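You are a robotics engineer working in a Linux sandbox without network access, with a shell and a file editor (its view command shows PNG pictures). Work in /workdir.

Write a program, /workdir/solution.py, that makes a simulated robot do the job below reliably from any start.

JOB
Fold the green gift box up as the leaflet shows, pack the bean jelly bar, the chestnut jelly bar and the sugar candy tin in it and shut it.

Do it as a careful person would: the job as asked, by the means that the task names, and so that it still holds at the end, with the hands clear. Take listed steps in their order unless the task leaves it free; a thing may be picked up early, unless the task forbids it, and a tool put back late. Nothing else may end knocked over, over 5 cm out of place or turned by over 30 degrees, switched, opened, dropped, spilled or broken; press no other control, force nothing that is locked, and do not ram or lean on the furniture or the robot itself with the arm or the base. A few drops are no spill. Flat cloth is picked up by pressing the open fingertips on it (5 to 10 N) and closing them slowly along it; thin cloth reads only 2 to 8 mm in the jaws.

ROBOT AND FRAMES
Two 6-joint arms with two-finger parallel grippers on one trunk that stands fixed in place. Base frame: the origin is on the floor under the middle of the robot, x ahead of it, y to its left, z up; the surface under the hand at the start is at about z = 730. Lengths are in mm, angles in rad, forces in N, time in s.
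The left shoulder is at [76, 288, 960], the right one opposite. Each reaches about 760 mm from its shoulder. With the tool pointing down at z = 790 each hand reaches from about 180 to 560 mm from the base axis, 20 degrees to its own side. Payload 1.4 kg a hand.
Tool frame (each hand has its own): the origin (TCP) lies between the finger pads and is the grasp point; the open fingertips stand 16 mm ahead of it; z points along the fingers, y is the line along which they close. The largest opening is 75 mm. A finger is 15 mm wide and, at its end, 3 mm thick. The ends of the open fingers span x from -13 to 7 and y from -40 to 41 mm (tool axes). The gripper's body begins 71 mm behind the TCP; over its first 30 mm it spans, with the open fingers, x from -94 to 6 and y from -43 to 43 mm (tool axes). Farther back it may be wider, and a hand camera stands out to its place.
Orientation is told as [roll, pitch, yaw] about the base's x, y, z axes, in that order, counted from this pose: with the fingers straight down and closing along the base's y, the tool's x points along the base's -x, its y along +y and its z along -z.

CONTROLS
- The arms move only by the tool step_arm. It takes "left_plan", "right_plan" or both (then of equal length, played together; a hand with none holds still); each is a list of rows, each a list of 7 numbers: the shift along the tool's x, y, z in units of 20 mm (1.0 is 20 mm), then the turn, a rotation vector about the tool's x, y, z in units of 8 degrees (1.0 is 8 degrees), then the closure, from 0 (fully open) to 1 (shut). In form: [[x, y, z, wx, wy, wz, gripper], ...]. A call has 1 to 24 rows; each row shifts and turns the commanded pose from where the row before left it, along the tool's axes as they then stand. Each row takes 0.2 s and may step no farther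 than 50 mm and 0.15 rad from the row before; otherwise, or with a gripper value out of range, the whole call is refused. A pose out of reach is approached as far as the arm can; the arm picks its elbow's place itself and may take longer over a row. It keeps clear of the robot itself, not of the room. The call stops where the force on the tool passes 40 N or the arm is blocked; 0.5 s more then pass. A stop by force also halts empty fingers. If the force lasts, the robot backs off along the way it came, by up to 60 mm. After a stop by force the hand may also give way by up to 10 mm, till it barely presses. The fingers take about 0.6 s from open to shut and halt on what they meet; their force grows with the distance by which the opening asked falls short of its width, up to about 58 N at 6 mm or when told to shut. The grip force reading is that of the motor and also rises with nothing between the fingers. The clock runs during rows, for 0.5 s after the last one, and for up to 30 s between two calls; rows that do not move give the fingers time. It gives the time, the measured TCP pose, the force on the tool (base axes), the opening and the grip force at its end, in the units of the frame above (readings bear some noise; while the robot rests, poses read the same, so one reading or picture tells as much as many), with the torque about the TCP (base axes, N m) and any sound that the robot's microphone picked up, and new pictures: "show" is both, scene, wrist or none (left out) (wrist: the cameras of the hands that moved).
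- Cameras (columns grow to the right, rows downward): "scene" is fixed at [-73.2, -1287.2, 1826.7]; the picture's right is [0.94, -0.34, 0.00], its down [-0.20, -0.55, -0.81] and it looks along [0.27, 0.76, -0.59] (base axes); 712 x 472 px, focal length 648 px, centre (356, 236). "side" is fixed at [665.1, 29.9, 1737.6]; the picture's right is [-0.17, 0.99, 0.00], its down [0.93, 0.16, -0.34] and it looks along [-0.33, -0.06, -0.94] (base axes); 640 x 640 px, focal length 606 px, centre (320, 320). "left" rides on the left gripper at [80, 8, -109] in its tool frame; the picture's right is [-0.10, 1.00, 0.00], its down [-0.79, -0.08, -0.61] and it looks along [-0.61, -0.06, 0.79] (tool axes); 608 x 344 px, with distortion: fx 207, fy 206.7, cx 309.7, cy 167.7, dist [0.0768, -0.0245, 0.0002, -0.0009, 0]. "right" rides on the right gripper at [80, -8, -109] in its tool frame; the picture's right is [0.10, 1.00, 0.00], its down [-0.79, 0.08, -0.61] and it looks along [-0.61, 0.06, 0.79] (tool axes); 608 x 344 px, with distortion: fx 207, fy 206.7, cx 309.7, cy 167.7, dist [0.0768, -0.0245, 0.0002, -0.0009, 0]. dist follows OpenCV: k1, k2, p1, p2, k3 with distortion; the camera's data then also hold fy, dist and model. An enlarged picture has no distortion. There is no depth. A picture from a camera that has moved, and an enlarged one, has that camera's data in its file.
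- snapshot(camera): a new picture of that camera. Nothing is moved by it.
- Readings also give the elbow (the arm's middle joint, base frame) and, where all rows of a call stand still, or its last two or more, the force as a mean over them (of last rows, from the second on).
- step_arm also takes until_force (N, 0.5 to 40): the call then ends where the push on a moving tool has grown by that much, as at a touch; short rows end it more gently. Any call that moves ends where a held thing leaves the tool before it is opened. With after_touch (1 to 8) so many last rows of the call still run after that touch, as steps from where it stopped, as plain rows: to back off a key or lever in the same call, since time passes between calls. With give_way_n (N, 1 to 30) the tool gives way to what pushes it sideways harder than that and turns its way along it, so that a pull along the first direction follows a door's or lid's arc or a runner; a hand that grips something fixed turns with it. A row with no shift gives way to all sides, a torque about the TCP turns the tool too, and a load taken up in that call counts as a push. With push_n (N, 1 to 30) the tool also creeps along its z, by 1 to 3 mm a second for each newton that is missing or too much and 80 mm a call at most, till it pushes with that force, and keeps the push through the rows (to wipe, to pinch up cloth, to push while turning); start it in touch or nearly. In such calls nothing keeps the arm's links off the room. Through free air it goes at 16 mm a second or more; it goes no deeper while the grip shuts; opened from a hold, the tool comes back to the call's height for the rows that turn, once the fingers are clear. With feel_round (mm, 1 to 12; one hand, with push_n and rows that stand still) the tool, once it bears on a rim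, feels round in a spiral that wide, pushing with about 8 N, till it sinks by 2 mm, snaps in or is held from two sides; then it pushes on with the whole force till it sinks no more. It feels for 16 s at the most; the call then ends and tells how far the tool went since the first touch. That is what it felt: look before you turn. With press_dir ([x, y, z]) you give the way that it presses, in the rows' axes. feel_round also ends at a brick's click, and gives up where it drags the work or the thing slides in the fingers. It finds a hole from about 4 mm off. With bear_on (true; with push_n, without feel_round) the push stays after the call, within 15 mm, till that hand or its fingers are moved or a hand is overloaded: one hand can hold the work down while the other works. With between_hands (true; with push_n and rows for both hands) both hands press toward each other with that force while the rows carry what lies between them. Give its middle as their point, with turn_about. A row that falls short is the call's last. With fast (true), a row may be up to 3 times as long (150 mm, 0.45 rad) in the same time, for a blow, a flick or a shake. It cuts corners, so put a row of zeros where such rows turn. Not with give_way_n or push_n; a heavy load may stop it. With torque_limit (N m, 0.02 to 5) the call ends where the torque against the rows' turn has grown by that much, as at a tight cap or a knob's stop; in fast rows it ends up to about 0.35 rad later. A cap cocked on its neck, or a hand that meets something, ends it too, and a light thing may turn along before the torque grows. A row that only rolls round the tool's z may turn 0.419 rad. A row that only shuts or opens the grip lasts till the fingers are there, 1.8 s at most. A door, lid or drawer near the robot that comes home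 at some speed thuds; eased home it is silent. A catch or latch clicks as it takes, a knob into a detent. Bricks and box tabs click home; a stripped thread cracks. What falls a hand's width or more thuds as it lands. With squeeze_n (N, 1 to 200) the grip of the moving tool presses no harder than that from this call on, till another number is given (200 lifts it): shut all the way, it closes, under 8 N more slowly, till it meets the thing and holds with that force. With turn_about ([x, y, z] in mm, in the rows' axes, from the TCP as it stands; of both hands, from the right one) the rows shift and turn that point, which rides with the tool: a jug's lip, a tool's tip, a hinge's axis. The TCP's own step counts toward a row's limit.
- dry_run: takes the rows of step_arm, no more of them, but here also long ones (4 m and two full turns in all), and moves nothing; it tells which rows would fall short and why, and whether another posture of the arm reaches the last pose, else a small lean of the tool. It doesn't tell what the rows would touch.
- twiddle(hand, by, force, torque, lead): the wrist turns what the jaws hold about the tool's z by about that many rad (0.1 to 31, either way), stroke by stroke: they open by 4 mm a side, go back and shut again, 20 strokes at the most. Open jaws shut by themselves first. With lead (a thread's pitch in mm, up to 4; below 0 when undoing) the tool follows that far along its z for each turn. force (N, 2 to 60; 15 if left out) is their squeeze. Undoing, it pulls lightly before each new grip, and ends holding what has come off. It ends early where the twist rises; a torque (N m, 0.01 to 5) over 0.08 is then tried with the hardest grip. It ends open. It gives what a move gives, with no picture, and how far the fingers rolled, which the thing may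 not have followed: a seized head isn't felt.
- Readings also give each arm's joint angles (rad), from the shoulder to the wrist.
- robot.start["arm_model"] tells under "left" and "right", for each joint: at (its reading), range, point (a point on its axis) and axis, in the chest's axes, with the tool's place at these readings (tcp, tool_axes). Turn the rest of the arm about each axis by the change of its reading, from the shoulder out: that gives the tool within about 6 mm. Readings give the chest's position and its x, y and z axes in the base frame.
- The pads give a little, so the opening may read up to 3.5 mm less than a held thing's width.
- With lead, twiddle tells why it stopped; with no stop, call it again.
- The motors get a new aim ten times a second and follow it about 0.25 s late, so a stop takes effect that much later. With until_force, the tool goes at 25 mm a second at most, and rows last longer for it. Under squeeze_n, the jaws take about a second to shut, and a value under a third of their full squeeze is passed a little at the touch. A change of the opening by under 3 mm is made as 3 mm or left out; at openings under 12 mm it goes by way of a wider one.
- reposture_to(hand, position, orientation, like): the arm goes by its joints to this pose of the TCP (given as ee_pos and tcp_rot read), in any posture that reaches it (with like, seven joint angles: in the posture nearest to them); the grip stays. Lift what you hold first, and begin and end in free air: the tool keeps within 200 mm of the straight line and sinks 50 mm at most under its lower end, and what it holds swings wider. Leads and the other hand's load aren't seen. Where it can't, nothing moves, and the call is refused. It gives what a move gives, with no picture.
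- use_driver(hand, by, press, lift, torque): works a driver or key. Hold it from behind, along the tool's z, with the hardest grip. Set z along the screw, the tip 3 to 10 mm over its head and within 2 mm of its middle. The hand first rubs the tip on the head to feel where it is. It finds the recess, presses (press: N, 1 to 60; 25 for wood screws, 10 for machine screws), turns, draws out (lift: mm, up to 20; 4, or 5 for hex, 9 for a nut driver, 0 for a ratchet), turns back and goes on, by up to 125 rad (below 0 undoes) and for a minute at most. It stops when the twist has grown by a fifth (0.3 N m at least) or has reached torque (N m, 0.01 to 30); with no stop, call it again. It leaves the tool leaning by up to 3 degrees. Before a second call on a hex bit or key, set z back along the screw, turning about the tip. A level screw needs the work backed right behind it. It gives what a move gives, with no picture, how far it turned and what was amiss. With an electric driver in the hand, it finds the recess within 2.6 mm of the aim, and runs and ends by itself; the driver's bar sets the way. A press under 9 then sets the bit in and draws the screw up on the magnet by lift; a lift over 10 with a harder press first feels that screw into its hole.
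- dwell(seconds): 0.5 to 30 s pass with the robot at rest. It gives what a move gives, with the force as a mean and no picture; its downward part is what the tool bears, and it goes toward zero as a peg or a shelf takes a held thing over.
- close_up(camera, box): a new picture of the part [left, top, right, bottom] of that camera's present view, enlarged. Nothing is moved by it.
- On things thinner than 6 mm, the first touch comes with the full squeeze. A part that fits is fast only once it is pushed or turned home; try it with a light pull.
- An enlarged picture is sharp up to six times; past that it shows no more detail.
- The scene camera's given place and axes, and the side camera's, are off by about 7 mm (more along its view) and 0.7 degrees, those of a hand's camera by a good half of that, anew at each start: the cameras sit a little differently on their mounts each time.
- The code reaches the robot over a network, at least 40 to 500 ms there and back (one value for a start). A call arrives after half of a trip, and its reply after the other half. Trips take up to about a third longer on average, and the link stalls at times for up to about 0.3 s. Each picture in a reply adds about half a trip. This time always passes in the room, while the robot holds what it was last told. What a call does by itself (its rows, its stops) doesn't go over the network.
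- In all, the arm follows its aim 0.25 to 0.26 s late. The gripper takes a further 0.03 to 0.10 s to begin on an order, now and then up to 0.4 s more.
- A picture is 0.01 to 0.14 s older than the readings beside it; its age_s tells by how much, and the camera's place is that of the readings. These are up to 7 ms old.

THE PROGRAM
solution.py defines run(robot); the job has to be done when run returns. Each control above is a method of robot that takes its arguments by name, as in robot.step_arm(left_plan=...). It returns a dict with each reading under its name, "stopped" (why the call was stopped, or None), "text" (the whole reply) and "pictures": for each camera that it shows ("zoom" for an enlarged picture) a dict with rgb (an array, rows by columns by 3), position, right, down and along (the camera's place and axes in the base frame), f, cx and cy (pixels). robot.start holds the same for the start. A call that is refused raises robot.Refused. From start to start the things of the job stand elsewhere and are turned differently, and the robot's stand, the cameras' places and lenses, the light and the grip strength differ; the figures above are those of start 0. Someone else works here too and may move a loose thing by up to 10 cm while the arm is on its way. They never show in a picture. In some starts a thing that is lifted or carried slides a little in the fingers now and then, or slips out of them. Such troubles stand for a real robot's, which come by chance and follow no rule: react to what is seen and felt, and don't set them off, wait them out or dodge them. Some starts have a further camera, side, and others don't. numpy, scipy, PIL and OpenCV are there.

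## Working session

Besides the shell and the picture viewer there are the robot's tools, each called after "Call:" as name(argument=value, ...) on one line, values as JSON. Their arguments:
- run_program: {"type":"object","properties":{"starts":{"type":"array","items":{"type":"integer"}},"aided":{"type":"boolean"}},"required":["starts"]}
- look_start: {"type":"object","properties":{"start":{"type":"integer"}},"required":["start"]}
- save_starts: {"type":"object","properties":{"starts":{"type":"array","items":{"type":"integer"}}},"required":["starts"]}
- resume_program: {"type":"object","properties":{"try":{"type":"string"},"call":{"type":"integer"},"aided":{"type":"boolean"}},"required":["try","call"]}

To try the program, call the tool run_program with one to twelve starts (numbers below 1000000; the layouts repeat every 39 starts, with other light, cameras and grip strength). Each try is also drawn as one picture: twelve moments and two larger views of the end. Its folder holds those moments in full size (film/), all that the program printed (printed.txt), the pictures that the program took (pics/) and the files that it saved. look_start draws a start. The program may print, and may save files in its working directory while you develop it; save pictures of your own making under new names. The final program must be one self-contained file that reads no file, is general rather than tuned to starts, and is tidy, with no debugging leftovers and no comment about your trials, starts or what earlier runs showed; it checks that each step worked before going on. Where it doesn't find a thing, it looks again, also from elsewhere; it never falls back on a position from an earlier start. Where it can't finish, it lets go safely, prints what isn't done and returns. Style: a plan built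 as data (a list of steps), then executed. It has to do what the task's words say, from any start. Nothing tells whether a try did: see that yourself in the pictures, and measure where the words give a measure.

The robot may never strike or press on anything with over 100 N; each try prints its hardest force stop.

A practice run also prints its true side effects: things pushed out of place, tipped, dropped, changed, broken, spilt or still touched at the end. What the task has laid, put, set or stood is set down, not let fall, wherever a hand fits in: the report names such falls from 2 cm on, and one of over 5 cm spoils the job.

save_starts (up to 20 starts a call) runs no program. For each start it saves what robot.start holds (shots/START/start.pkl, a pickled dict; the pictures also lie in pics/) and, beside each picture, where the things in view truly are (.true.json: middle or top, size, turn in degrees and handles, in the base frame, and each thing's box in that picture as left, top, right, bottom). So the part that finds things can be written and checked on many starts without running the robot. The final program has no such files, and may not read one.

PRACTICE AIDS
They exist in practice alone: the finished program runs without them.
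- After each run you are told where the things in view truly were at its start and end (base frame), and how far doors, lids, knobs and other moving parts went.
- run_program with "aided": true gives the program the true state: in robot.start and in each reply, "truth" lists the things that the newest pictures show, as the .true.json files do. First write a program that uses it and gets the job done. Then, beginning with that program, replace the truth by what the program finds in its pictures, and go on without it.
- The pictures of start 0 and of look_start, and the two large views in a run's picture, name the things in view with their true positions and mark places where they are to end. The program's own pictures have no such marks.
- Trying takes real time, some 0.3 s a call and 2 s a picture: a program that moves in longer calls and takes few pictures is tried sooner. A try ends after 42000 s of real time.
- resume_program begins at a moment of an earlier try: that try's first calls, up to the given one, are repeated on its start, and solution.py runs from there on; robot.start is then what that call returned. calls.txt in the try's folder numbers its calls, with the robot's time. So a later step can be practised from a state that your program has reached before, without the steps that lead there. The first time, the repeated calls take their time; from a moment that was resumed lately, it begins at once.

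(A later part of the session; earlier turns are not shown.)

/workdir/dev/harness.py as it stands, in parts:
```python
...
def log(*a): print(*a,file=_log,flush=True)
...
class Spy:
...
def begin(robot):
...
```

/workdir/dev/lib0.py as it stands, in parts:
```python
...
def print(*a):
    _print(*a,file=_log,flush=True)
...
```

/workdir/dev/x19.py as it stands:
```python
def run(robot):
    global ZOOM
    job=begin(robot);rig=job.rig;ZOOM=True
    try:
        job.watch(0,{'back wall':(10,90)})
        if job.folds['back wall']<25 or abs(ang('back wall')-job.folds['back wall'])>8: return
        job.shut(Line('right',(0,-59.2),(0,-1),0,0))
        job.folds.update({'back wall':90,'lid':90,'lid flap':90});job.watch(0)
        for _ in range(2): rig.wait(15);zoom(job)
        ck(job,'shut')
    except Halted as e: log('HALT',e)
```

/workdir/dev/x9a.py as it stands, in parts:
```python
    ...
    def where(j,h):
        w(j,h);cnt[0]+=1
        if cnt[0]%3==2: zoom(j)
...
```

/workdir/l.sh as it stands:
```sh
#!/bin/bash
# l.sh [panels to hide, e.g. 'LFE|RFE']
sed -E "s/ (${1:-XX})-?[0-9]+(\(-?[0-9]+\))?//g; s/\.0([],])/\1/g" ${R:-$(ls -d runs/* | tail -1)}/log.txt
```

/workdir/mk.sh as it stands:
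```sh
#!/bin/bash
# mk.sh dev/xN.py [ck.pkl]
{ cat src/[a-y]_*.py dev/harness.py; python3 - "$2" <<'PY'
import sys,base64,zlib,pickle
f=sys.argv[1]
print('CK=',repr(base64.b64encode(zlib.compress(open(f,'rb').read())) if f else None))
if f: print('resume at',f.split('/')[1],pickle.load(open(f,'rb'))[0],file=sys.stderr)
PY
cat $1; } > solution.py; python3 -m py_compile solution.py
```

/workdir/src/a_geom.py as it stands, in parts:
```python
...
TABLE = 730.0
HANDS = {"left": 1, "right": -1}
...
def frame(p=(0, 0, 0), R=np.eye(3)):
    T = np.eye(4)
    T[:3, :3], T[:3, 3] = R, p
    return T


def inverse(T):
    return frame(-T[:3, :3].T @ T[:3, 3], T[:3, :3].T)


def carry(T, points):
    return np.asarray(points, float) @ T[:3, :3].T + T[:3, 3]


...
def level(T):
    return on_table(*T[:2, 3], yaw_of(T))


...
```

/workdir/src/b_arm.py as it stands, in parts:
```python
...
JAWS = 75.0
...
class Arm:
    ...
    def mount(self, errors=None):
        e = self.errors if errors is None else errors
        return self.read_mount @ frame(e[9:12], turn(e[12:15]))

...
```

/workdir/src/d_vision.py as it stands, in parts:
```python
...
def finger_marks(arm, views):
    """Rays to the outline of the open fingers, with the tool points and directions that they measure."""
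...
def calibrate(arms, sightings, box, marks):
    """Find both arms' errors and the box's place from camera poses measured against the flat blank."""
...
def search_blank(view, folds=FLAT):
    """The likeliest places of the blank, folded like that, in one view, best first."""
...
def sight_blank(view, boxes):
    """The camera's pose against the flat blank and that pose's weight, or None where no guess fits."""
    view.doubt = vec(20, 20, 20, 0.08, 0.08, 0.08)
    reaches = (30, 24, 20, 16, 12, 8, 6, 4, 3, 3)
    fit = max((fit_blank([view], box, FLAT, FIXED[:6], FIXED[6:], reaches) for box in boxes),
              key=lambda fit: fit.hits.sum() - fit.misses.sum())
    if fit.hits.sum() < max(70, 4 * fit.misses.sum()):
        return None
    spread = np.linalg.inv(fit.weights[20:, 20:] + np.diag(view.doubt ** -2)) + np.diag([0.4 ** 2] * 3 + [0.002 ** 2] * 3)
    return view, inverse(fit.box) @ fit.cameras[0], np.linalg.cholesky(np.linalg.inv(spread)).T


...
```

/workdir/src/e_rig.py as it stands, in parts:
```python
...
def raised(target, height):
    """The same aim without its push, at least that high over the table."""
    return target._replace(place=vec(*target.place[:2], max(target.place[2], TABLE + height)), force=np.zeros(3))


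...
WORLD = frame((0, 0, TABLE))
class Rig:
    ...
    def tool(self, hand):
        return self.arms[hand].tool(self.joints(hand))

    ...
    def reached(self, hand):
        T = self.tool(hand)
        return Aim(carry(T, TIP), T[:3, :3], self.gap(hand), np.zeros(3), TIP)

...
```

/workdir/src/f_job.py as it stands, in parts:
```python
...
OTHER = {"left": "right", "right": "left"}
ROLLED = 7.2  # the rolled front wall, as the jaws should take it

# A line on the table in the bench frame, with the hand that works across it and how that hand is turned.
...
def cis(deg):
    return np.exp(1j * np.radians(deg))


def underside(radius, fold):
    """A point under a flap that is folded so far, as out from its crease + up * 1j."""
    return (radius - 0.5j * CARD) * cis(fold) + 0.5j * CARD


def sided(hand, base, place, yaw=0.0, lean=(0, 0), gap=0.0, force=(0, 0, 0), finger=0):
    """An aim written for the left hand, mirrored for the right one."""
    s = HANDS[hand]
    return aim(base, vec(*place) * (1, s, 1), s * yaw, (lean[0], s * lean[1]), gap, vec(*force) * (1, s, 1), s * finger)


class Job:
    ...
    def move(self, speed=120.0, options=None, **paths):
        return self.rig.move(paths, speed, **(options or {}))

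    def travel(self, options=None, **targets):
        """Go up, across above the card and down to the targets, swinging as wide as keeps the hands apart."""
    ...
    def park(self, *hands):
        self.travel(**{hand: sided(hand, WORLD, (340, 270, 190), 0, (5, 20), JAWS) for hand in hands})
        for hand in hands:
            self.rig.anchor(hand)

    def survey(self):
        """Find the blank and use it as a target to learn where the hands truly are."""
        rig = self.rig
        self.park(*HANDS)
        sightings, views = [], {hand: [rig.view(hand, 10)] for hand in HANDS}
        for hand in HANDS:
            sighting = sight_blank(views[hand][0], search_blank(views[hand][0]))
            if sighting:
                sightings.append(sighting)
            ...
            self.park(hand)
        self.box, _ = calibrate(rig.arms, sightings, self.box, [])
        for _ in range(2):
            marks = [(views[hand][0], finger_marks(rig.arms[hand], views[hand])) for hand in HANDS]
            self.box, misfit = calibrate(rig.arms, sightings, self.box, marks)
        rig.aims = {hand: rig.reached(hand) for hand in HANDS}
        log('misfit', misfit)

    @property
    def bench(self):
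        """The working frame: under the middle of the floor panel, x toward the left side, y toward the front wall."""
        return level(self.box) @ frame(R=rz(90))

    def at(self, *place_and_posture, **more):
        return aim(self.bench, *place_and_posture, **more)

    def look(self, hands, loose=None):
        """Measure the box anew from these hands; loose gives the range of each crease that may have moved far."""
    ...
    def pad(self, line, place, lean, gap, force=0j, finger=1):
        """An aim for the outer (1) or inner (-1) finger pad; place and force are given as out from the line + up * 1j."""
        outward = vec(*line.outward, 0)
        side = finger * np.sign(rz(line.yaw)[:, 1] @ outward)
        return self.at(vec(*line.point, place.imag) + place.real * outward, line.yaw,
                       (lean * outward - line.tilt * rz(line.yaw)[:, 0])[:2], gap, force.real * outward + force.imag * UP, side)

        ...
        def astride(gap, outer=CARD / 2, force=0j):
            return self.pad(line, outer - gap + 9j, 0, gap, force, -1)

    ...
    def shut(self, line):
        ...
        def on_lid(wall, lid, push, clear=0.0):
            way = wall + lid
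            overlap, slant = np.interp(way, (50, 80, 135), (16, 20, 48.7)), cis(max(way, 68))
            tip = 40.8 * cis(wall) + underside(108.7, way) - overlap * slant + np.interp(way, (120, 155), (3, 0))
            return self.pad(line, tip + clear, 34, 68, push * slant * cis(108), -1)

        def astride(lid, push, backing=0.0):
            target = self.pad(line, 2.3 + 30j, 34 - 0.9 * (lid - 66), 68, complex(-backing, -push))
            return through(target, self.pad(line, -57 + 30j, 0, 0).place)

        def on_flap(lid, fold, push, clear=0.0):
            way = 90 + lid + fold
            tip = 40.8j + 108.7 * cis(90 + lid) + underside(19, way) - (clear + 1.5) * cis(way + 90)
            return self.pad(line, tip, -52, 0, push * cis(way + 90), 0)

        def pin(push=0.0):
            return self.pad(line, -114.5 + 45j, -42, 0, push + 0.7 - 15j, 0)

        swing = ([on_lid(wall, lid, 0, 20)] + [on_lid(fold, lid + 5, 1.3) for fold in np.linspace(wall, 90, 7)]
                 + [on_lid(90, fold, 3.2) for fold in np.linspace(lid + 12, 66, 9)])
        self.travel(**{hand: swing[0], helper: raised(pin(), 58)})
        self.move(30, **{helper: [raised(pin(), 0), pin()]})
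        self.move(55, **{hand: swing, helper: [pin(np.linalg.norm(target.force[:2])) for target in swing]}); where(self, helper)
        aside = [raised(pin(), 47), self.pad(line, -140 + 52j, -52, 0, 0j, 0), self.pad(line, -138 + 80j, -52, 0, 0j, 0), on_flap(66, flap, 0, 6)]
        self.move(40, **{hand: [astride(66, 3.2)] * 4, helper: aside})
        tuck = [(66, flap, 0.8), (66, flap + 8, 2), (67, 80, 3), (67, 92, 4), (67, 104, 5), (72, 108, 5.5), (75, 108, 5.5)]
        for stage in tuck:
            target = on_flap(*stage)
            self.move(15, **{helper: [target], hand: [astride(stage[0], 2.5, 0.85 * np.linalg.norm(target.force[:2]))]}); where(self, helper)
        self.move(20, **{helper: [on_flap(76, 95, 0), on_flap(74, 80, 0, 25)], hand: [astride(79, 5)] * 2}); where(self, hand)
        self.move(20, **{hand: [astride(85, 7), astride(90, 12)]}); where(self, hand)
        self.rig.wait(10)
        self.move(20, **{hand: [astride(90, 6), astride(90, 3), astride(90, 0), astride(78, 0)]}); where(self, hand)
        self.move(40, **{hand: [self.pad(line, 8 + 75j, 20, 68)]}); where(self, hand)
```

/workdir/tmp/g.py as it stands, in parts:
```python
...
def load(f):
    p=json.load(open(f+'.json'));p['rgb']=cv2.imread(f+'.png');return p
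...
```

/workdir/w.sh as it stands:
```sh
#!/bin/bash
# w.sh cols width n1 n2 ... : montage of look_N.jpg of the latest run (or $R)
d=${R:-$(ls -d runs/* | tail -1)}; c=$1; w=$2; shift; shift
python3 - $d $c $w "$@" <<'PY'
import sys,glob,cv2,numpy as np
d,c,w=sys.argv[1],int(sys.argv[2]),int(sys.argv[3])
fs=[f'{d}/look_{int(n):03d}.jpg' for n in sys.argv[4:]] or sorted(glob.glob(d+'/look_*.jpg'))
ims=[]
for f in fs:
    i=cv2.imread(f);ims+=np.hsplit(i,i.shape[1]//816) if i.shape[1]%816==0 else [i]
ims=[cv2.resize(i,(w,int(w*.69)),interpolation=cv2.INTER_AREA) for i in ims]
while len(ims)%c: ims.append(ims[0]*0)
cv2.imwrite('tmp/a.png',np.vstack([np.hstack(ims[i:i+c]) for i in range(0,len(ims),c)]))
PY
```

View /workdir/tmp/a.png

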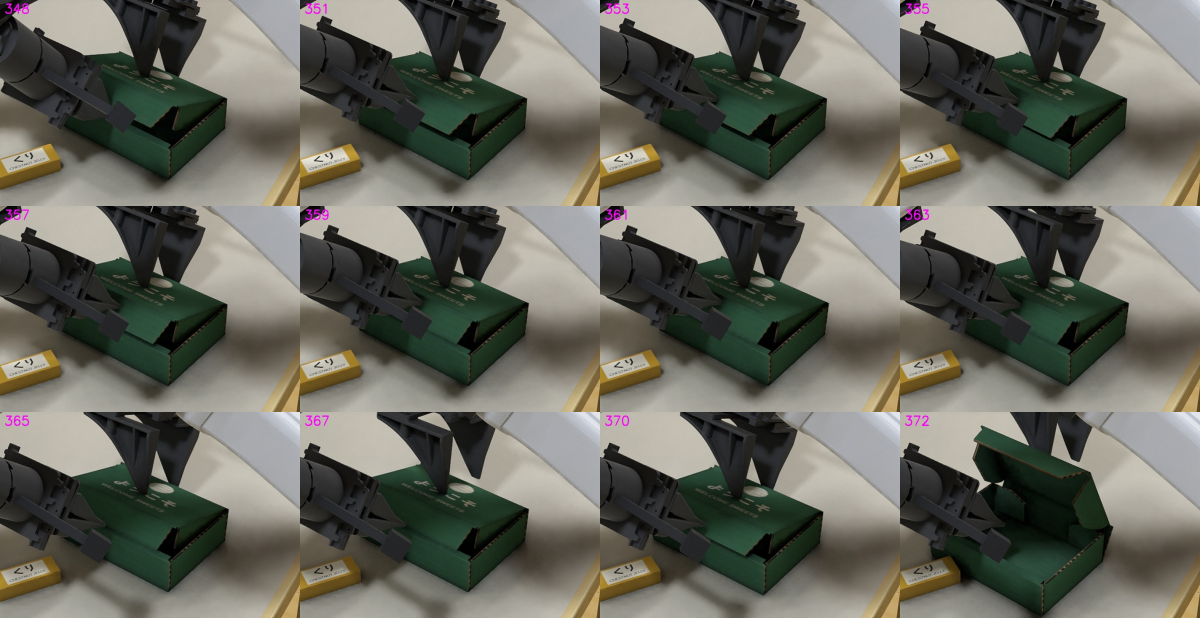

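```bash
cd /workdir && python3 - <<'E'
s=open('src/f_job.py').read()
i=s.index('        aside = [raised(pin()');j=s.index('        self.move(20, **{helper: [on_flap(76, 95, 0)')
s=s[:i]+'''        aside = [raised(pin(), 47), self.pad(line, -144 + 52j, -52, 0, 0j, 0), self.pad(line, -142 + 90j, -52, 0, 0j, 0), on_flap(62, flap, 0, 6)]
        self.move(40, **{hand: [astride(62, 1.6)] * 4, helper: aside}); where(self, hand)
        tuck = [[(62, flap, 0.6), (62, flap + 8, 1.5), (62, 80, 2.7), (62, 92, 3.8)], [(62, 104, 4.8), (63, 114, 5.5)], [(69, 112, 5.5), (76, 108, 5.5)]]
        for part in tuck:
            targets = [on_flap(*stage) for stage in part]
            self.move(15, **{helper: targets, hand: [astride(stage[0], np.interp(stage[0], (62, 69), (0.8, 3.5)), 0.85 * np.linalg.norm(target.force[:2]))
                                                     for stage, target in zip(part, targets)]}); where(self, helper)
'''+s[j:]
s=s.replace("underside(19, way) - (clear + 1.5) * cis(way + 90)\n            return self.pad(line, tip, -52, 0, push * cis(way + 90), 0)","underside(21, way) - (clear + 1.5) * cis(way + 90)\n            return self.pad(line, tip, -52, 0, push * cis(way + 95), 0)")
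s=s.replace("tip + clear, 34, 68,","tip + clear, 37, 68,").replace("np.linspace(lid + 12, 66, 9)])","np.linspace(lid + 12, 63, 9)])")
open('src/f_job.py','w').write(s)
E
./mk.sh dev/x19.py runs/062_start17/ck_bw.pkl
```

```text
resume at 062_start17 339
```

Call:
resume_program(try="062_start17", call=339, aided=true)

```text
start 17: the program ran to its end; ended at 986 s after 33 calls; force stops 0; side effects: none; picture: runs/068_start17/film.png
truly, at the start (base frame, mm): green gift box middle [393.0, 41.0, 731.0], turned -78.0 degrees; bean jelly bar middle [400.0, 340.0, 739.0], turned -83.0 degrees; green gift box inside top [394.0, 41.0, 733.0], turned -78.0 degrees; chestnut jelly bar middle [511.0, 240.0, 739.0], turned -125.0 degrees; sugar candy tin middle [324.0, -154.0, 739.0], turned -108.0 degrees; green gift box inner wall middle [268.0, 15.0, 731.0], turned to -0.0 degrees (shut 90.0, open 0.0); green gift box wall top middle [291.0, 20.0, 731.0], turned to -0.0 degrees (shut 90.0, open 0.0); green gift box front wall middle [315.0, 25.0, 731.0], turned to -0.0 degrees (shut 90.0, open 0.0); green gift box right front ear middle [333.0, -75.0, 731.0], turned to -0.0 degrees (shut 90.0, open 0.0); green gift box left side middle [372.0, 141.0, 731.0], turned to 0.0 degrees (shut 90.0, open 0.0); green gift box left back ear middle [450.0, 157.0, 731.0], turned to 0.0 degrees (shut 90.0, open 0.0); green gift box left front ear middle [293.0, 124.0, 731.0], turned to -0.0 degrees (shut 90.0, open 0.0); green gift box right side middle [413.0, -59.0, 731.0], turned to 0.0 degrees (shut 90.0, open 0.0); green gift box left lid wing middle [528.0, 162.0, 731.0], turned to 0.0 degrees (shut 90.0, open 0.0); green gift box back wall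 middle [471.0, 57.0, 731.0], turned to -0.0 degrees (shut 90.0, open 0.0); green gift box right back ear middle [491.0, -43.0, 731.0], turned to 0.0 degrees (shut 90.0, open 0.0)
truly, at the end (base frame, mm): green gift box middle [433.0, 105.0, 731.0], turned 171.0 degrees; bean jelly bar middle [400.0, 340.0, 739.0], turned -83.0 degrees; green gift box inside top [433.0, 104.0, 733.0], turned 171.0 degrees; chestnut jelly bar middle [511.0, 240.0, 739.0], turned -125.0 degrees; sugar candy tin middle [312.0, -158.0, 739.0], turned -107.0 degrees; green gift box wall top middle [442.0, 161.0, 773.0], turned to 85.0 degrees (shut 90.0, open 0.0); green gift box lid flap middle [440.0, 152.0, 759.0], turned to 87.3 degrees (shut 90.0, open 0.0); green gift box front wall middle [442.0, 164.0, 752.0], turned to 89.3 degrees (shut 90.0, open 0.0); green gift box inner wall middle [441.0, 157.0, 753.0], turned to 94.0 degrees (shut 90.0, open 0.0); green gift box lid middle [432.0, 98.0, 774.0], turned to 91.8 degrees (shut 90.0, open 0.0); green gift box back wall middle [423.0, 46.0, 752.0], turned to 86.8 degrees (shut 90.0, open 0.0); green gift box left back ear middle [482.0, 41.0, 752.0], turned to 89.3 degrees (shut 90.0, open 0.0); green gift box left lid wing middle [506.0, 89.0, 759.0], turned to 97.0 degrees (shut 90.0, open 0.0); green gift box right lid wing middle [359.0, 113.0, 759.0], turned to 102.5 degrees (shut 90.0, open 0.0); green gift box right back ear middle [367.0, 59.0, 752.0], turned to 89.3 degrees (shut 90.0, open 0.0); green gift box right side middle [352.0, 118.0, 752.0], turned to 89.6 degrees (shut 90.0, open 0.0)
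truly, parts that move: green gift box inner wall turns from 90 (shut) to 0 (open) degrees: -0 at the start, -0 to 94 on the way, 94 at the end; green gift box wall top turns from 90 (shut) to 0 (open) degrees: -0 at the start, -0 to 85 on the way, 85 at the end; green gift box front wall turns from 90 (shut) to 0 (open) degrees: -0 at the start, -0 to 89.3 on the way, 89.3 at the end; green gift box right front ear turns from 90 (shut) to 0 (open) degrees: -0 at the start, -0 to 89.6 on the way, 89.5 at the end; green gift box left side turns from 90 (shut) to 0 (open) degrees: 0 at the start, 0 to 88.9 on the way, 88.9 at the end; green gift box left back ear turns from 90 (shut) to 0 (open) degrees: 0 at the start, 0 to 91.3 on the way, 89.3 at the end; green gift box left front ear turns from 90 (shut) to 0 (open) degrees: -0 at the start, -0 to -0 on the way, -0 at the end; green gift box right side turns from 90 (shut) to 0 (open) degrees: 0 at the start, 0 to 89.6 on the way, 89.6 at the end
```

```bash
cd /workdir && ./l.sh 'LFE|RFE|FW|IW|RS|LS|LW|RW|LBE|RBE|WT' | cut -c1-230; ./w.sh 4 300 $(ls $(ls -d runs/*|tail -1) | grep look_ | tail -9 | head -7 | tr -dc '0-9\n')
```

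```text
  look 342 hit 238/43 box [419.9 102.3 730. ] [  0.   -0.  -99.5] ([434, 101, 731], 261, 0) BW35(38) LID6(1) FLAP60(63)
    346 left at [-55.9  -0.9  37.4] aim [-55.3   0.   45. ] F [-0.3 -0.5 13.4] gap 0.0
  zoom 348 ([434, 101, 731], 261, 0) FLAP63 LID65 BW91
    349 right at [ 3.4  0.4 27.7] aim [ 2.2  0.  30. ] F [-0.3  0.9  1.1] gap 67.5
  zoom 350 ([434, 101, 731], 261, 0) FLAP63 LID64 BW91
    351 left at [-45.4  -2.   74.4] aim [-48.7   0.1  75.8] F [-2.4 -1.7  0.4] gap 0.0
  zoom 352 ([435, 104, 731], 261, 0) FLAP98 LID62 BW90
    353 left at [-36.5  -2.5  74.5] aim [-41.7   0.1  70.9] F [-5.6  5.5 -0.8] gap 0.0
  zoom 354 ([436, 106, 731], 261, 0) FLAP126 LID60 BW89
    355 left at [-40.   -2.8  52.2] aim [-47.8   0.   47.5] F [-2.5 -2.4  0.5] gap 0.0
  zoom 356 ([436, 107, 731], 261, 0) FLAP136 LID72 BW91
    357 right at [10.9  0.9 16. ] aim [ 2.2  0.  30. ] F [ 0.2 -0.4  3.4] gap 67.5
  zoom 358 ([434, 95, 731], 261, 0) FLAP87 LID93 BW89
    359 right at [13.8  0.3 22.8] aim [ 2.2  0.  30. ] F [ 2.6  0.3 12.5] gap 67.3
  zoom 360 ([434, 95, 731], 261, 0) FLAP86 LID94 BW90
    362 right at [ 2.8 -0.8 27.1] aim [ 2.2  0.  30. ] F [ 2.5 -2.5  0.2] gap 67.3
  zoom 363 ([433, 105, 731], 261, 0) FLAP87 LID92 BW87
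    364 right at [66.6  0.6 76.3] aim [67.2  0.1 75. ] F [ 5.4 -6.  -1.1] gap 67.3
  zoom 365 ([433, 105, 731], 261, 0) FLAP87 LID92 BW87
  look 368 hit 72/15 box [418.9 103.6 730. ] [ -0.    0.  -98.7] ([433, 105, 731], 261, 0) BW88(87) LID90(92) FLAP90(87)
  zoom 370 ([433, 105, 731], 261, 0) FLAP87 LID92 BW87
  zoom 372 ([433, 105, 731], 261, 0) FLAP87 LID92 BW87
== ck shut 372 t 985.3
```

View /workdir/tmp/a.png

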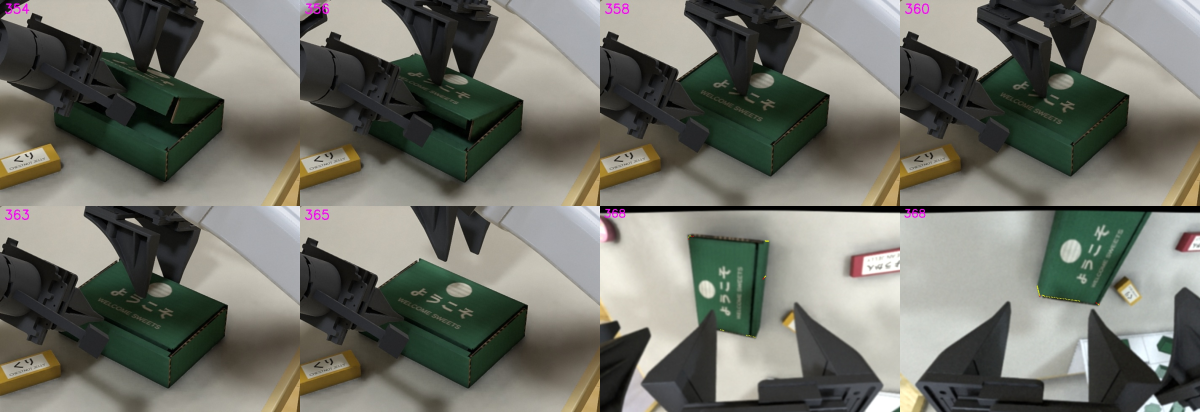

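```bash
cd /workdir; python3 - <<'E'
import json,glob
for s in range(20):
    T={}
    for f in glob.glob(f'shots/{s}/pics/*.true.json')+glob.glob(f'shots/{s}/*.true.json'):
        d=json.load(open(f));d=d if isinstance(d,list) else d.get('things',d)
        for t in d: T[t['name']]=t
    g=lambda n:(T[n]['centre'][:2],T[n]['yaw']) if n in T else None
    print(s,g('green gift box'),g('bean jelly bar'),g('chestnut jelly bar'),g('sugar candy tin'),[n for n in T if not any(k in n for k in('green gift','jelly','tin'))])
print({n:t.get('size') for n,t in T.items() if 'gift' not in n})
E
cat topview.py
```

```text
0 ([442.0, -143.0], -87.0) ([308.0, 119.0], 151.0) ([394.0, 86.0], -92.0) ([454.0, -329.0], -21.0) []
1 ([349.0, 48.0], -92.0) ([313.0, 372.0], -154.0) ([470.0, 312.0], 45.0) ([371.0, -162.0], -66.0) []
2 ([261.0, 85.0], -112.0) ([236.0, 272.0], -22.0) ([360.0, 344.0], 177.0) ([241.0, -150.0], -16.0) []
3 ([473.0, 74.0], -113.0) ([447.0, 256.0], -31.0) ([573.0, 283.0], 90.0) ([448.0, -105.0], 163.0) []
4 ([463.0, -90.0], 168.0) ([300.0, 18.0], 117.0) ([417.0, 242.0], -51.0) ([275.0, -147.0], 42.0) []
5 ([426.0, 49.0], -78.0) ([460.0, 351.0], 149.0) ([532.0, 250.0], -55.0) ([545.0, -149.0], -22.0) []
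6 ([462.0, 65.0], -114.0) ([346.0, 319.0], -1.0) ([576.0, 226.0], -25.0) ([549.0, -183.0], -128.0) []
7 ([347.0, -119.0], -110.0) ([508.0, 128.0], 68.0) ([278.0, 48.0], -164.0) ([305.0, -313.0], -144.0) []
8 ([348.0, -50.0], -79.0) ([276.0, 191.0], -135.0) ([374.0, 272.0], -136.0) ([343.0, -250.0], 29.0) []
9 ([271.0, 27.0], -86.0) ([211.0, 274.0], -25.0) ([322.0, 267.0], -43.0) ([329.0, -149.0], -34.0) []
10 ([486.0, 63.0], 83.0) ([499.0, 284.0], -82.0) ([592.0, 258.0], 74.0) ([509.0, -166.0], 121.0) []
11 ([312.0, -97.0], -72.0) ([414.0, 217.0], -109.0) ([215.0, 101.0], -168.0) ([247.0, -330.0], -138.0) []
12 ([455.0, 22.0], -119.0) ([492.0, 307.0], 133.0) ([542.0, 197.0], 104.0) ([517.0, -219.0], 48.0) []
13 ([377.0, 131.0], -117.0) ([386.0, 407.0], 37.0) ([319.0, 316.0], 21.0) ([450.0, -87.0], -8.0) []
14 ([341.0, 89.0], -107.0) ([431.0, 381.0], 159.0) ([367.0, 271.0], 149.0) ([261.0, -141.0], -68.0) []
15 ([358.0, 36.0], -58.0) ([360.0, 378.0], -32.0) ([521.0, 300.0], -160.0) ([410.0, -163.0], 145.0) []
16 ([322.0, 27.0], -109.0) ([241.0, 302.0], 149.0) ([401.0, 359.0], -171.0) ([350.0, -218.0], 16.0) []
17 ([393.0, 41.0], -78.0) ([400.0, 340.0], -83.0) ([511.0, 240.0], -125.0) ([324.0, -154.0], -108.0) []
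18 ([522.0, 157.0], -135.0) ([632.0, 342.0], -128.0) ([510.0, 436.0], 132.0) ([409.0, 4.0], -54.0) []
19 ([431.0, 79.0], -126.0) ([338.0, 320.0], 178.0) ([261.0, 234.0], -99.0) ([312.0, -164.0], -78.0) []
{'bean jelly bar': [74.0, 30.0, 18.0], 'chestnut jelly bar': [74.0, 30.0, 18.0], 'sugar candy tin': [47.0, 47.0, 18.0]}
import numpy as np, cv2, pickle
def proj(p,P):
    d=P-np.array(p['position'])
    x=d@np.array(p['right']);y=d@np.array(p['down']);z=d@np.array(p['along'])
    x=x/z;y=y/z
    if 'dist' in p and p['dist'] is not None:
        k1,k2,p1,p2,k3=p['dist'];r2=x*x+y*y;f=1+k1*r2+k2*r2*r2
        x,y=x*f+2*p1*x*y+p2*(r2+2*x*x),y*f+p1*(r2+2*y*y)+2*p2*x*y
    return np.stack([p['cx']+p['f']*x,p['cy']+p.get('fy',p['f'])*y],-1)
def top(p,z=731,x0=0,x1=900,y0=-500,y1=600,res=2.5):
    X,Y=np.meshgrid(np.arange(x1,x0,-res),np.arange(y1,y0,-res),indexing='ij')
    uv=proj(p,np.stack([X,Y,np.full_like(X,z)],-1)).astype(np.float32)
    return cv2.remap(p['rgb'],uv[...,0],uv[...,1],cv2.INTER_LINEAR)
if __name__=='__main__':
    ims=[]
    for s in range(20):
        st=pickle.load(open(f'shots/{s}/start.pkl','rb'))
        im=top(st['pictures']['side']).copy()
        cv2.putText(im,str(s),(5,25),0,0.9,(255,255,0),2)
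        for x in range(0,900,100): cv2.line(im,(235,int((900-x)/2.5)),(245,int((900-x)/2.5)),(255,0,0),1)
        ims.append(im)
    M=np.vstack([np.hstack(ims[i:i+4]) for i in range(0,20,4)])
    cv2.imwrite('tmp/a.png',M[...,::-1])
```

```bash
cd /workdir && python3 - <<'E'
s=open('src/f_job.py').read()
i=s.index('    def survey(');j=s.index('    @property\n    def bench')
s=s[:i]+'''    def overview(self):
        """Pictures from both hands that cover the table."""
        views = []
        for place, lean in (((300, 190, 170), (28, 0)), PARKED):
            self.travel(**{hand: sided(hand, WORLD, place, 0, lean, JAWS) for hand in HANDS})
            views += [self.rig.view(hand, 10) for hand in HANDS]
        return views

    def survey(self):
        """Find the flat blank and use it as a target to learn where the hands truly are."""
        rig, views = self.rig, self.overview()
        sightings = list(filter(None, (sight_blank(view, search_blank(view)) for view in views)))
        seen = [level(view.camera @ inverse(relative)) for view, relative, _ in sightings]
        middle = frame(np.clip(carry(seen[0] if seen else WORLD, (30, 0, 0)), (370, -70, TABLE), (430, 70, TABLE)))
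        for hand in HANDS:
            for place, yaw, lean in SURVEY:
                self.move(160, **{hand: [sided(hand, middle, place, yaw, lean, JAWS)]})
                views.append(rig.view(hand, 10))
                sightings += filter(None, [sight_blank(views[-1], seen[:1]) or sight_blank(views[-1], search_blank(views[-1]))])
            self.park(hand)
        self.views = views; log('sightings', [s[0].hand[0] + str(views.index(s[0])) for s in sightings])
        if min(sum(view.hand == hand for view, _, _ in sightings) for hand in HANDS) < 4:
            return False
        view, relative, _ = sightings[0]
        self.box, _ = calibrate(rig.arms, sightings, level(view.camera @ inverse(relative)), [])
        own = [[view for view in views if view.hand == hand] for hand in HANDS]
        for _ in range(2):
            marks = [(group[0], finger_marks(rig.arms[group[0].hand], group)) for group in own]
            self.box, misfit = calibrate(rig.arms, sightings, self.box, marks)
        rig.aims = {hand: rig.reached(hand) for hand in HANDS}
        for view in views:
            view.camera = rig.arms[view.hand].tool(view.joints) @ rig.arms[view.hand].mount()
        log('misfit', misfit, [(a.errors[6:12], np.degrees(a.errors[:6])) for a in rig.arms.values()])
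        return misfit.max() < 12

'''+s[j:]
s=s.replace('''ROLLED = 7.2  # the rolled front wall, as the jaws should take it
''','''PARKED = ((340, 270, 190), (5, 20))
SURVEY = [((0, 100, 130), 0, (15, 10)), ((-20, 70, 100), -75, (0, -5)), ((20, -10, 90), -15, (-20, 30)), ((-10, 50, 100), 55, (5, 25))]
''')
s=s.replace("[(62, 104, 4.8), (63, 114, 5.5)], [(69, 112, 5.5), (76, 108, 5.5)]]","[(62, 102, 4.2), (63, 110, 4.4)], [(69, 108, 4.2), (76, 104, 4)]]")
open('src/f_job.py','w').write(s)
s=open('src/d_vision.py').read()
s=s.replace('''              key=lambda fit: fit.hits.sum() - fit.misses.sum())
    if fit.hits.sum() < max(70''','''              key=lambda fit: fit.hits.sum() - fit.misses.sum(), default=None)
    if fit is None or fit.hits.sum() < max(70''')
open('src/d_vision.py','w').write(s)
E
cat > dev/x21.py <<'E'
def run(robot):
    job=begin(robot);rig=job.rig
    t=time.process_time();ok=job.survey();log(ok,'cpu',time.process_time()-t,'t',rig.reply['t'])
    pickle.dump((job.box,[{**v.__dict__,'rgb':v.rgb.astype(np.float16),'excess':0,'green':0} for v in job.views],Spy.truth),open('views.pkl','wb'))
E
./mk.sh dev/x21.py; nproc
```

```text
2
```

Call:
run_program(starts=[0,2,3,4,5,7,9,10,11,13,16,18], aided=true)

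```text
start 0: the program ran to its end; ended at 48 s after 26 calls; force stops 0; side effects: none; picture: runs/069_start0/film.png
truly, at the start (base frame, mm): green gift box middle [442.0, -143.0, 731.0], turned -87.0 degrees; bean jelly bar middle [308.0, 119.0, 739.0], turned 151.0 degrees; green gift box inside top [444.0, -143.0, 733.0], turned -87.0 degrees; chestnut jelly bar middle [394.0, 86.0, 739.0], turned -92.0 degrees; sugar candy tin middle [454.0, -329.0, 739.0], turned -21.0 degrees; green gift box left front ear middle [356.0, -45.0, 731.0], turned to -0.0 degrees (shut 90.0, open 0.0); green gift box inner wall middle [315.0, -150.0, 731.0], turned to 0.0 degrees (shut 90.0, open 0.0); green gift box wall top middle [339.0, -148.0, 731.0], turned to -0.0 degrees (shut 90.0, open 0.0); green gift box left side middle [437.0, -41.0, 731.0], turned to 0.0 degrees (shut 90.0, open 0.0); green gift box front wall middle [363.0, -147.0, 731.0], turned to -0.0 degrees (shut 90.0, open 0.0); green gift box right front ear middle [367.0, -249.0, 731.0], turned to -0.0 degrees (shut 90.0, open 0.0); green gift box left back ear middle [516.0, -37.0, 731.0], turned to 0.0 degrees (shut 90.0, open 0.0); green gift box right side middle [448.0, -245.0, 731.0], turned to 0.0 degrees (shut 90.0, open 0.0); green gift box back wall middle [522.0, -139.0, 731.0], turned to -0.0 degrees (shut 90.0, open 0.0); green gift box left lid wing middle [594.0, -43.0, 731.0], turned to 0.0 degrees (shut 90.0, open 0.0); green gift box right back ear middle [527.0, -241.0, 731.0], turned to 0.0 degrees (shut 90.0, open 0.0)
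truly, at the end (base frame, mm): green gift box middle [442.0, -143.0, 731.0], turned -87.0 degrees; bean jelly bar middle [308.0, 119.0, 739.0], turned 151.0 degrees; green gift box inside top [444.0, -143.0, 733.0], turned -87.0 degrees; chestnut jelly bar middle [394.0, 86.0, 739.0], turned -92.0 degrees; sugar candy tin middle [454.0, -329.0, 739.0], turned -21.0 degrees; green gift box right front ear middle [367.0, -249.0, 731.0], turned to -0.0 degrees (shut 90.0, open 0.0); green gift box right side middle [448.0, -245.0, 731.0], turned to 0.0 degrees (shut 90.0, open 0.0); green gift box wall top middle [339.0, -148.0, 731.0], turned to -0.0 degrees (shut 90.0, open 0.0); green gift box inner wall middle [315.0, -150.0, 731.0], turned to 0.0 degrees (shut 90.0, open 0.0); green gift box front wall middle [363.0, -147.0, 731.0], turned to -0.0 degrees (shut 90.0, open 0.0); green gift box right back ear middle [527.0, -241.0, 731.0], turned to 0.0 degrees (shut 90.0, open 0.0); green gift box back wall middle [522.0, -139.0, 731.0], turned to -0.0 degrees (shut 90.0, open 0.0); green gift box left front ear middle [356.0, -45.0, 731.0], turned to -0.0 degrees (shut 90.0, open 0.0); green gift box left side middle [437.0, -41.0, 731.0], turned to 0.0 degrees (shut 90.0, open 0.0); green gift box right lid wing middle [604.0, -227.0, 731.0], turned to 0.0 degrees (shut 90.0, open 0.0); green gift box lid middle [597.0, -135.0, 731.0], turned to -0.0 degrees (shut 90.0, open 0.0)
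truly, parts that move: green gift box left front ear turns from 90 (shut) to 0 (open) degrees: -0 at the start, -0 to -0 on the way, -0 at the end; green gift box inner wall turns from 90 (shut) to 0 (open) degrees: 0 at the start, 0 to 0 on the way, 0 at the end; green gift box wall top turns from 90 (shut) to 0 (open) degrees: -0 at the start, -0 to -0 on the way, -0 at the end; green gift box left side turns from 90 (shut) to 0 (open) degrees: 0 at the start, 0 to 0 on the way, 0 at the end; green gift box front wall turns from 90 (shut) to 0 (open) degrees: -0 at the start, -0 to -0 on the way, -0 at the end; green gift box right front ear turns from 90 (shut) to 0 (open) degrees: -0 at the start, -0 to -0 on the way, -0 at the end; green gift box left back ear turns from 90 (shut) to 0 (open) degrees: 0 at the start, 0 to 0 on the way, 0 at the end; green gift box right side turns from 90 (shut) to 0 (open) degrees: 0 at the start, 0 to 0 on the way, 0 at the end

start 2: the program ran to its end; ended at 43 s after 26 calls; force stops 0; side effects: none; picture: runs/069_start2/film.png
truly, at the start (base frame, mm): green gift box middle [261.0, 85.0, 731.0], turned -112.0 degrees; bean jelly bar middle [236.0, 272.0, 739.0], turned -22.0 degrees; green gift box inside top [263.0, 85.0, 733.0], turned -112.0 degrees; chestnut jelly bar middle [360.0, 344.0, 739.0], turned 177.0 degrees; sugar candy tin middle [241.0, -150.0, 739.0], turned -16.0 degrees; green gift box right side middle [222.0, -9.0, 731.0], turned to 0.0 degrees (shut 90.0, open 0.0); green gift box right back ear middle [296.0, -39.0, 731.0], turned to 0.0 degrees (shut 90.0, open 0.0); green gift box back wall middle [335.0, 55.0, 731.0], turned to -0.0 degrees (shut 90.0, open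 0.0); green gift box right front ear middle [147.0, 22.0, 731.0], turned to -0.0 degrees (shut 90.0, open 0.0); green gift box right lid wing middle [371.0, -59.0, 731.0], turned to 0.0 degrees (shut 90.0, open 0.0); green gift box front wall middle [187.0, 116.0, 731.0], turned to -0.0 degrees (shut 90.0, open 0.0); green gift box lid middle [404.0, 27.0, 731.0], turned to -0.0 degrees (shut 90.0, open 0.0); green gift box wall top middle [165.0, 125.0, 731.0], turned to -0.0 degrees (shut 90.0, open 0.0); green gift box inner wall middle [144.0, 134.0, 731.0], turned to -0.0 degrees (shut 90.0, open 0.0); green gift box left side middle [300.0, 180.0, 731.0], turned to 0.0 degrees (shut 90.0, open 0.0); green gift box left back ear middle [373.0, 150.0, 731.0], turned to 0.0 degrees (shut 90.0, open 0.0)
truly, at the end (base frame, mm): green gift box middle [261.0, 85.0, 731.0], turned -112.0 degrees; bean jelly bar middle [236.0, 272.0, 739.0], turned -22.0 degrees; green gift box inside top [263.0, 85.0, 733.0], turned -112.0 degrees; chestnut jelly bar middle [360.0, 344.0, 739.0], turned 177.0 degrees; sugar candy tin middle [241.0, -150.0, 739.0], turned -16.0 degrees; green gift box left side middle [300.0, 180.0, 731.0], turned to 0.0 degrees (shut 90.0, open 0.0); green gift box left back ear middle [373.0, 150.0, 731.0], turned to 0.0 degrees (shut 90.0, open 0.0); green gift box left front ear middle [225.0, 211.0, 731.0], turned to -0.0 degrees (shut 90.0, open 0.0); green gift box left lid wing middle [441.0, 111.0, 731.0], turned to 0.0 degrees (shut 90.0, open 0.0); green gift box right lid wing middle [371.0, -59.0, 731.0], turned to 0.0 degrees (shut 90.0, open 0.0); green gift box back wall middle [335.0, 55.0, 731.0], turned to -0.0 degrees (shut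 90.0, open 0.0); green gift box front wall middle [187.0, 116.0, 731.0], turned to -0.0 degrees (shut 90.0, open 0.0); gift box leaflet middle [622.0, 339.0, 863.0], turned -86.0 degrees; green gift box wall top middle [165.0, 125.0, 731.0], turned to -0.0 degrees (shut 90.0, open 0.0); green gift box right back ear middle [296.0, -39.0, 731.0], turned to 0.0 degrees (shut 90.0, open 0.0); green gift box inner wall middle [144.0, 134.0, 731.0], turned to -0.0 degrees (shut 90.0, open 0.0)
truly, parts that move: green gift box right side turns from 90 (shut) to 0 (open) degrees: 0 at the start, 0 to 0 on the way, 0 at the end; green gift box right back ear turns from 90 (shut) to 0 (open) degrees: 0 at the start, 0 to 0 on the way, 0 at the end; green gift box back wall turns from 90 (shut) to 0 (open) degrees: -0 at the start, -0 to -0 on the way, -0 at the end; green gift box right front ear turns from 90 (shut) to 0 (open) degrees: -0 at the start, -0 to -0 on the way, -0 at the end; green gift box right lid wing turns from 90 (shut) to 0 (open) degrees: 0 at the start, 0 to 0 on the way, 0 at the end; green gift box front wall turns from 90 (shut) to 0 (open) degrees: -0 at the start, -0 to -0 on the way, -0 at the end; green gift box lid turns from 90 (shut) to 0 (open) degrees: -0 at the start, -0 to -0 on the way, -0 at the end; green gift box wall top turns from 90 (shut) to 0 (open) degrees: -0 at the start, -0 to -0 on the way, -0 at the end

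start 3: the program ran to its end; ended at 45 s after 26 calls; force stops 0; side effects: none; picture: runs/069_start3/film.png
truly, at the start (base frame, mm): green gift box middle [473.0, 74.0, 731.0], turned -113.0 degrees; bean jelly bar middle [447.0, 256.0, 739.0], turned -31.0 degrees; green gift box inside top [474.0, 73.0, 733.0], turned -113.0 degrees; chestnut jelly bar middle [573.0, 283.0, 739.0], turned 90.0 degrees; sugar candy tin middle [448.0, -105.0, 739.0], turned 163.0 degrees; green gift box right front ear middle [358.0, 12.0, 731.0], turned to -0.0 degrees (shut 90.0, open 0.0); green gift box right side middle [433.0, -20.0, 731.0], turned to 0.0 degrees (shut 90.0, open 0.0); green gift box inner wall middle [356.0, 124.0, 731.0], turned to 0.0 degrees (shut 90.0, open 0.0); green gift box wall top middle [377.0, 115.0, 731.0], turned to -0.0 degrees (shut 90.0, open 0.0); green gift box front wall middle [399.0, 105.0, 731.0], turned to -0.0 degrees (shut 90.0, open 0.0); green gift box left front ear middle [438.0, 200.0, 731.0], turned to -0.0 degrees (shut 90.0, open 0.0); green gift box left side middle [513.0, 168.0, 731.0], turned to 0.0 degrees (shut 90.0, open 0.0); green gift box right back ear middle [505.0, -51.0, 731.0], turned to 0.0 degrees (shut 90.0, open 0.0); green gift box back wall middle [546.0, 42.0, 731.0], turned to -0.0 degrees (shut 90.0, open 0.0); green gift box left back ear middle [585.0, 136.0, 731.0], turned to 0.0 degrees (shut 90.0, open 0.0); green gift box right lid wing middle [581.0, -72.0, 731.0], turned to 0.0 degrees (shut 90.0, open 0.0)
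truly, at the end (base frame, mm): green gift box middle [473.0, 74.0, 731.0], turned -113.0 degrees; bean jelly bar middle [447.0, 256.0, 739.0], turned -31.0 degrees; green gift box inside top [474.0, 73.0, 733.0], turned -113.0 degrees; chestnut jelly bar middle [573.0, 283.0, 739.0], turned 90.0 degrees; sugar candy tin middle [448.0, -105.0, 739.0], turned 163.0 degrees; green gift box left front ear middle [438.0, 200.0, 731.0], turned to -0.0 degrees (shut 90.0, open 0.0); green gift box inner wall middle [356.0, 124.0, 731.0], turned to 0.0 degrees (shut 90.0, open 0.0); green gift box wall top middle [377.0, 115.0, 731.0], turned to -0.0 degrees (shut 90.0, open 0.0); green gift box front wall middle [399.0, 105.0, 731.0], turned to -0.0 degrees (shut 90.0, open 0.0); green gift box left side middle [513.0, 168.0, 731.0], turned to 0.0 degrees (shut 90.0, open 0.0); green gift box right front ear middle [358.0, 12.0, 731.0], turned to -0.0 degrees (shut 90.0, open 0.0); green gift box right side middle [433.0, -20.0, 731.0], turned to 0.0 degrees (shut 90.0, open 0.0); green gift box left back ear middle [585.0, 136.0, 731.0], turned to 0.0 degrees (shut 90.0, open 0.0); green gift box right back ear middle [505.0, -51.0, 731.0], turned to 0.0 degrees (shut 90.0, open 0.0); green gift box back wall middle [546.0, 42.0, 731.0], turned to -0.0 degrees (shut 90.0, open 0.0); green gift box right lid wing middle [581.0, -72.0, 731.0], turned to 0.0 degrees (shut 90.0, open 0.0)
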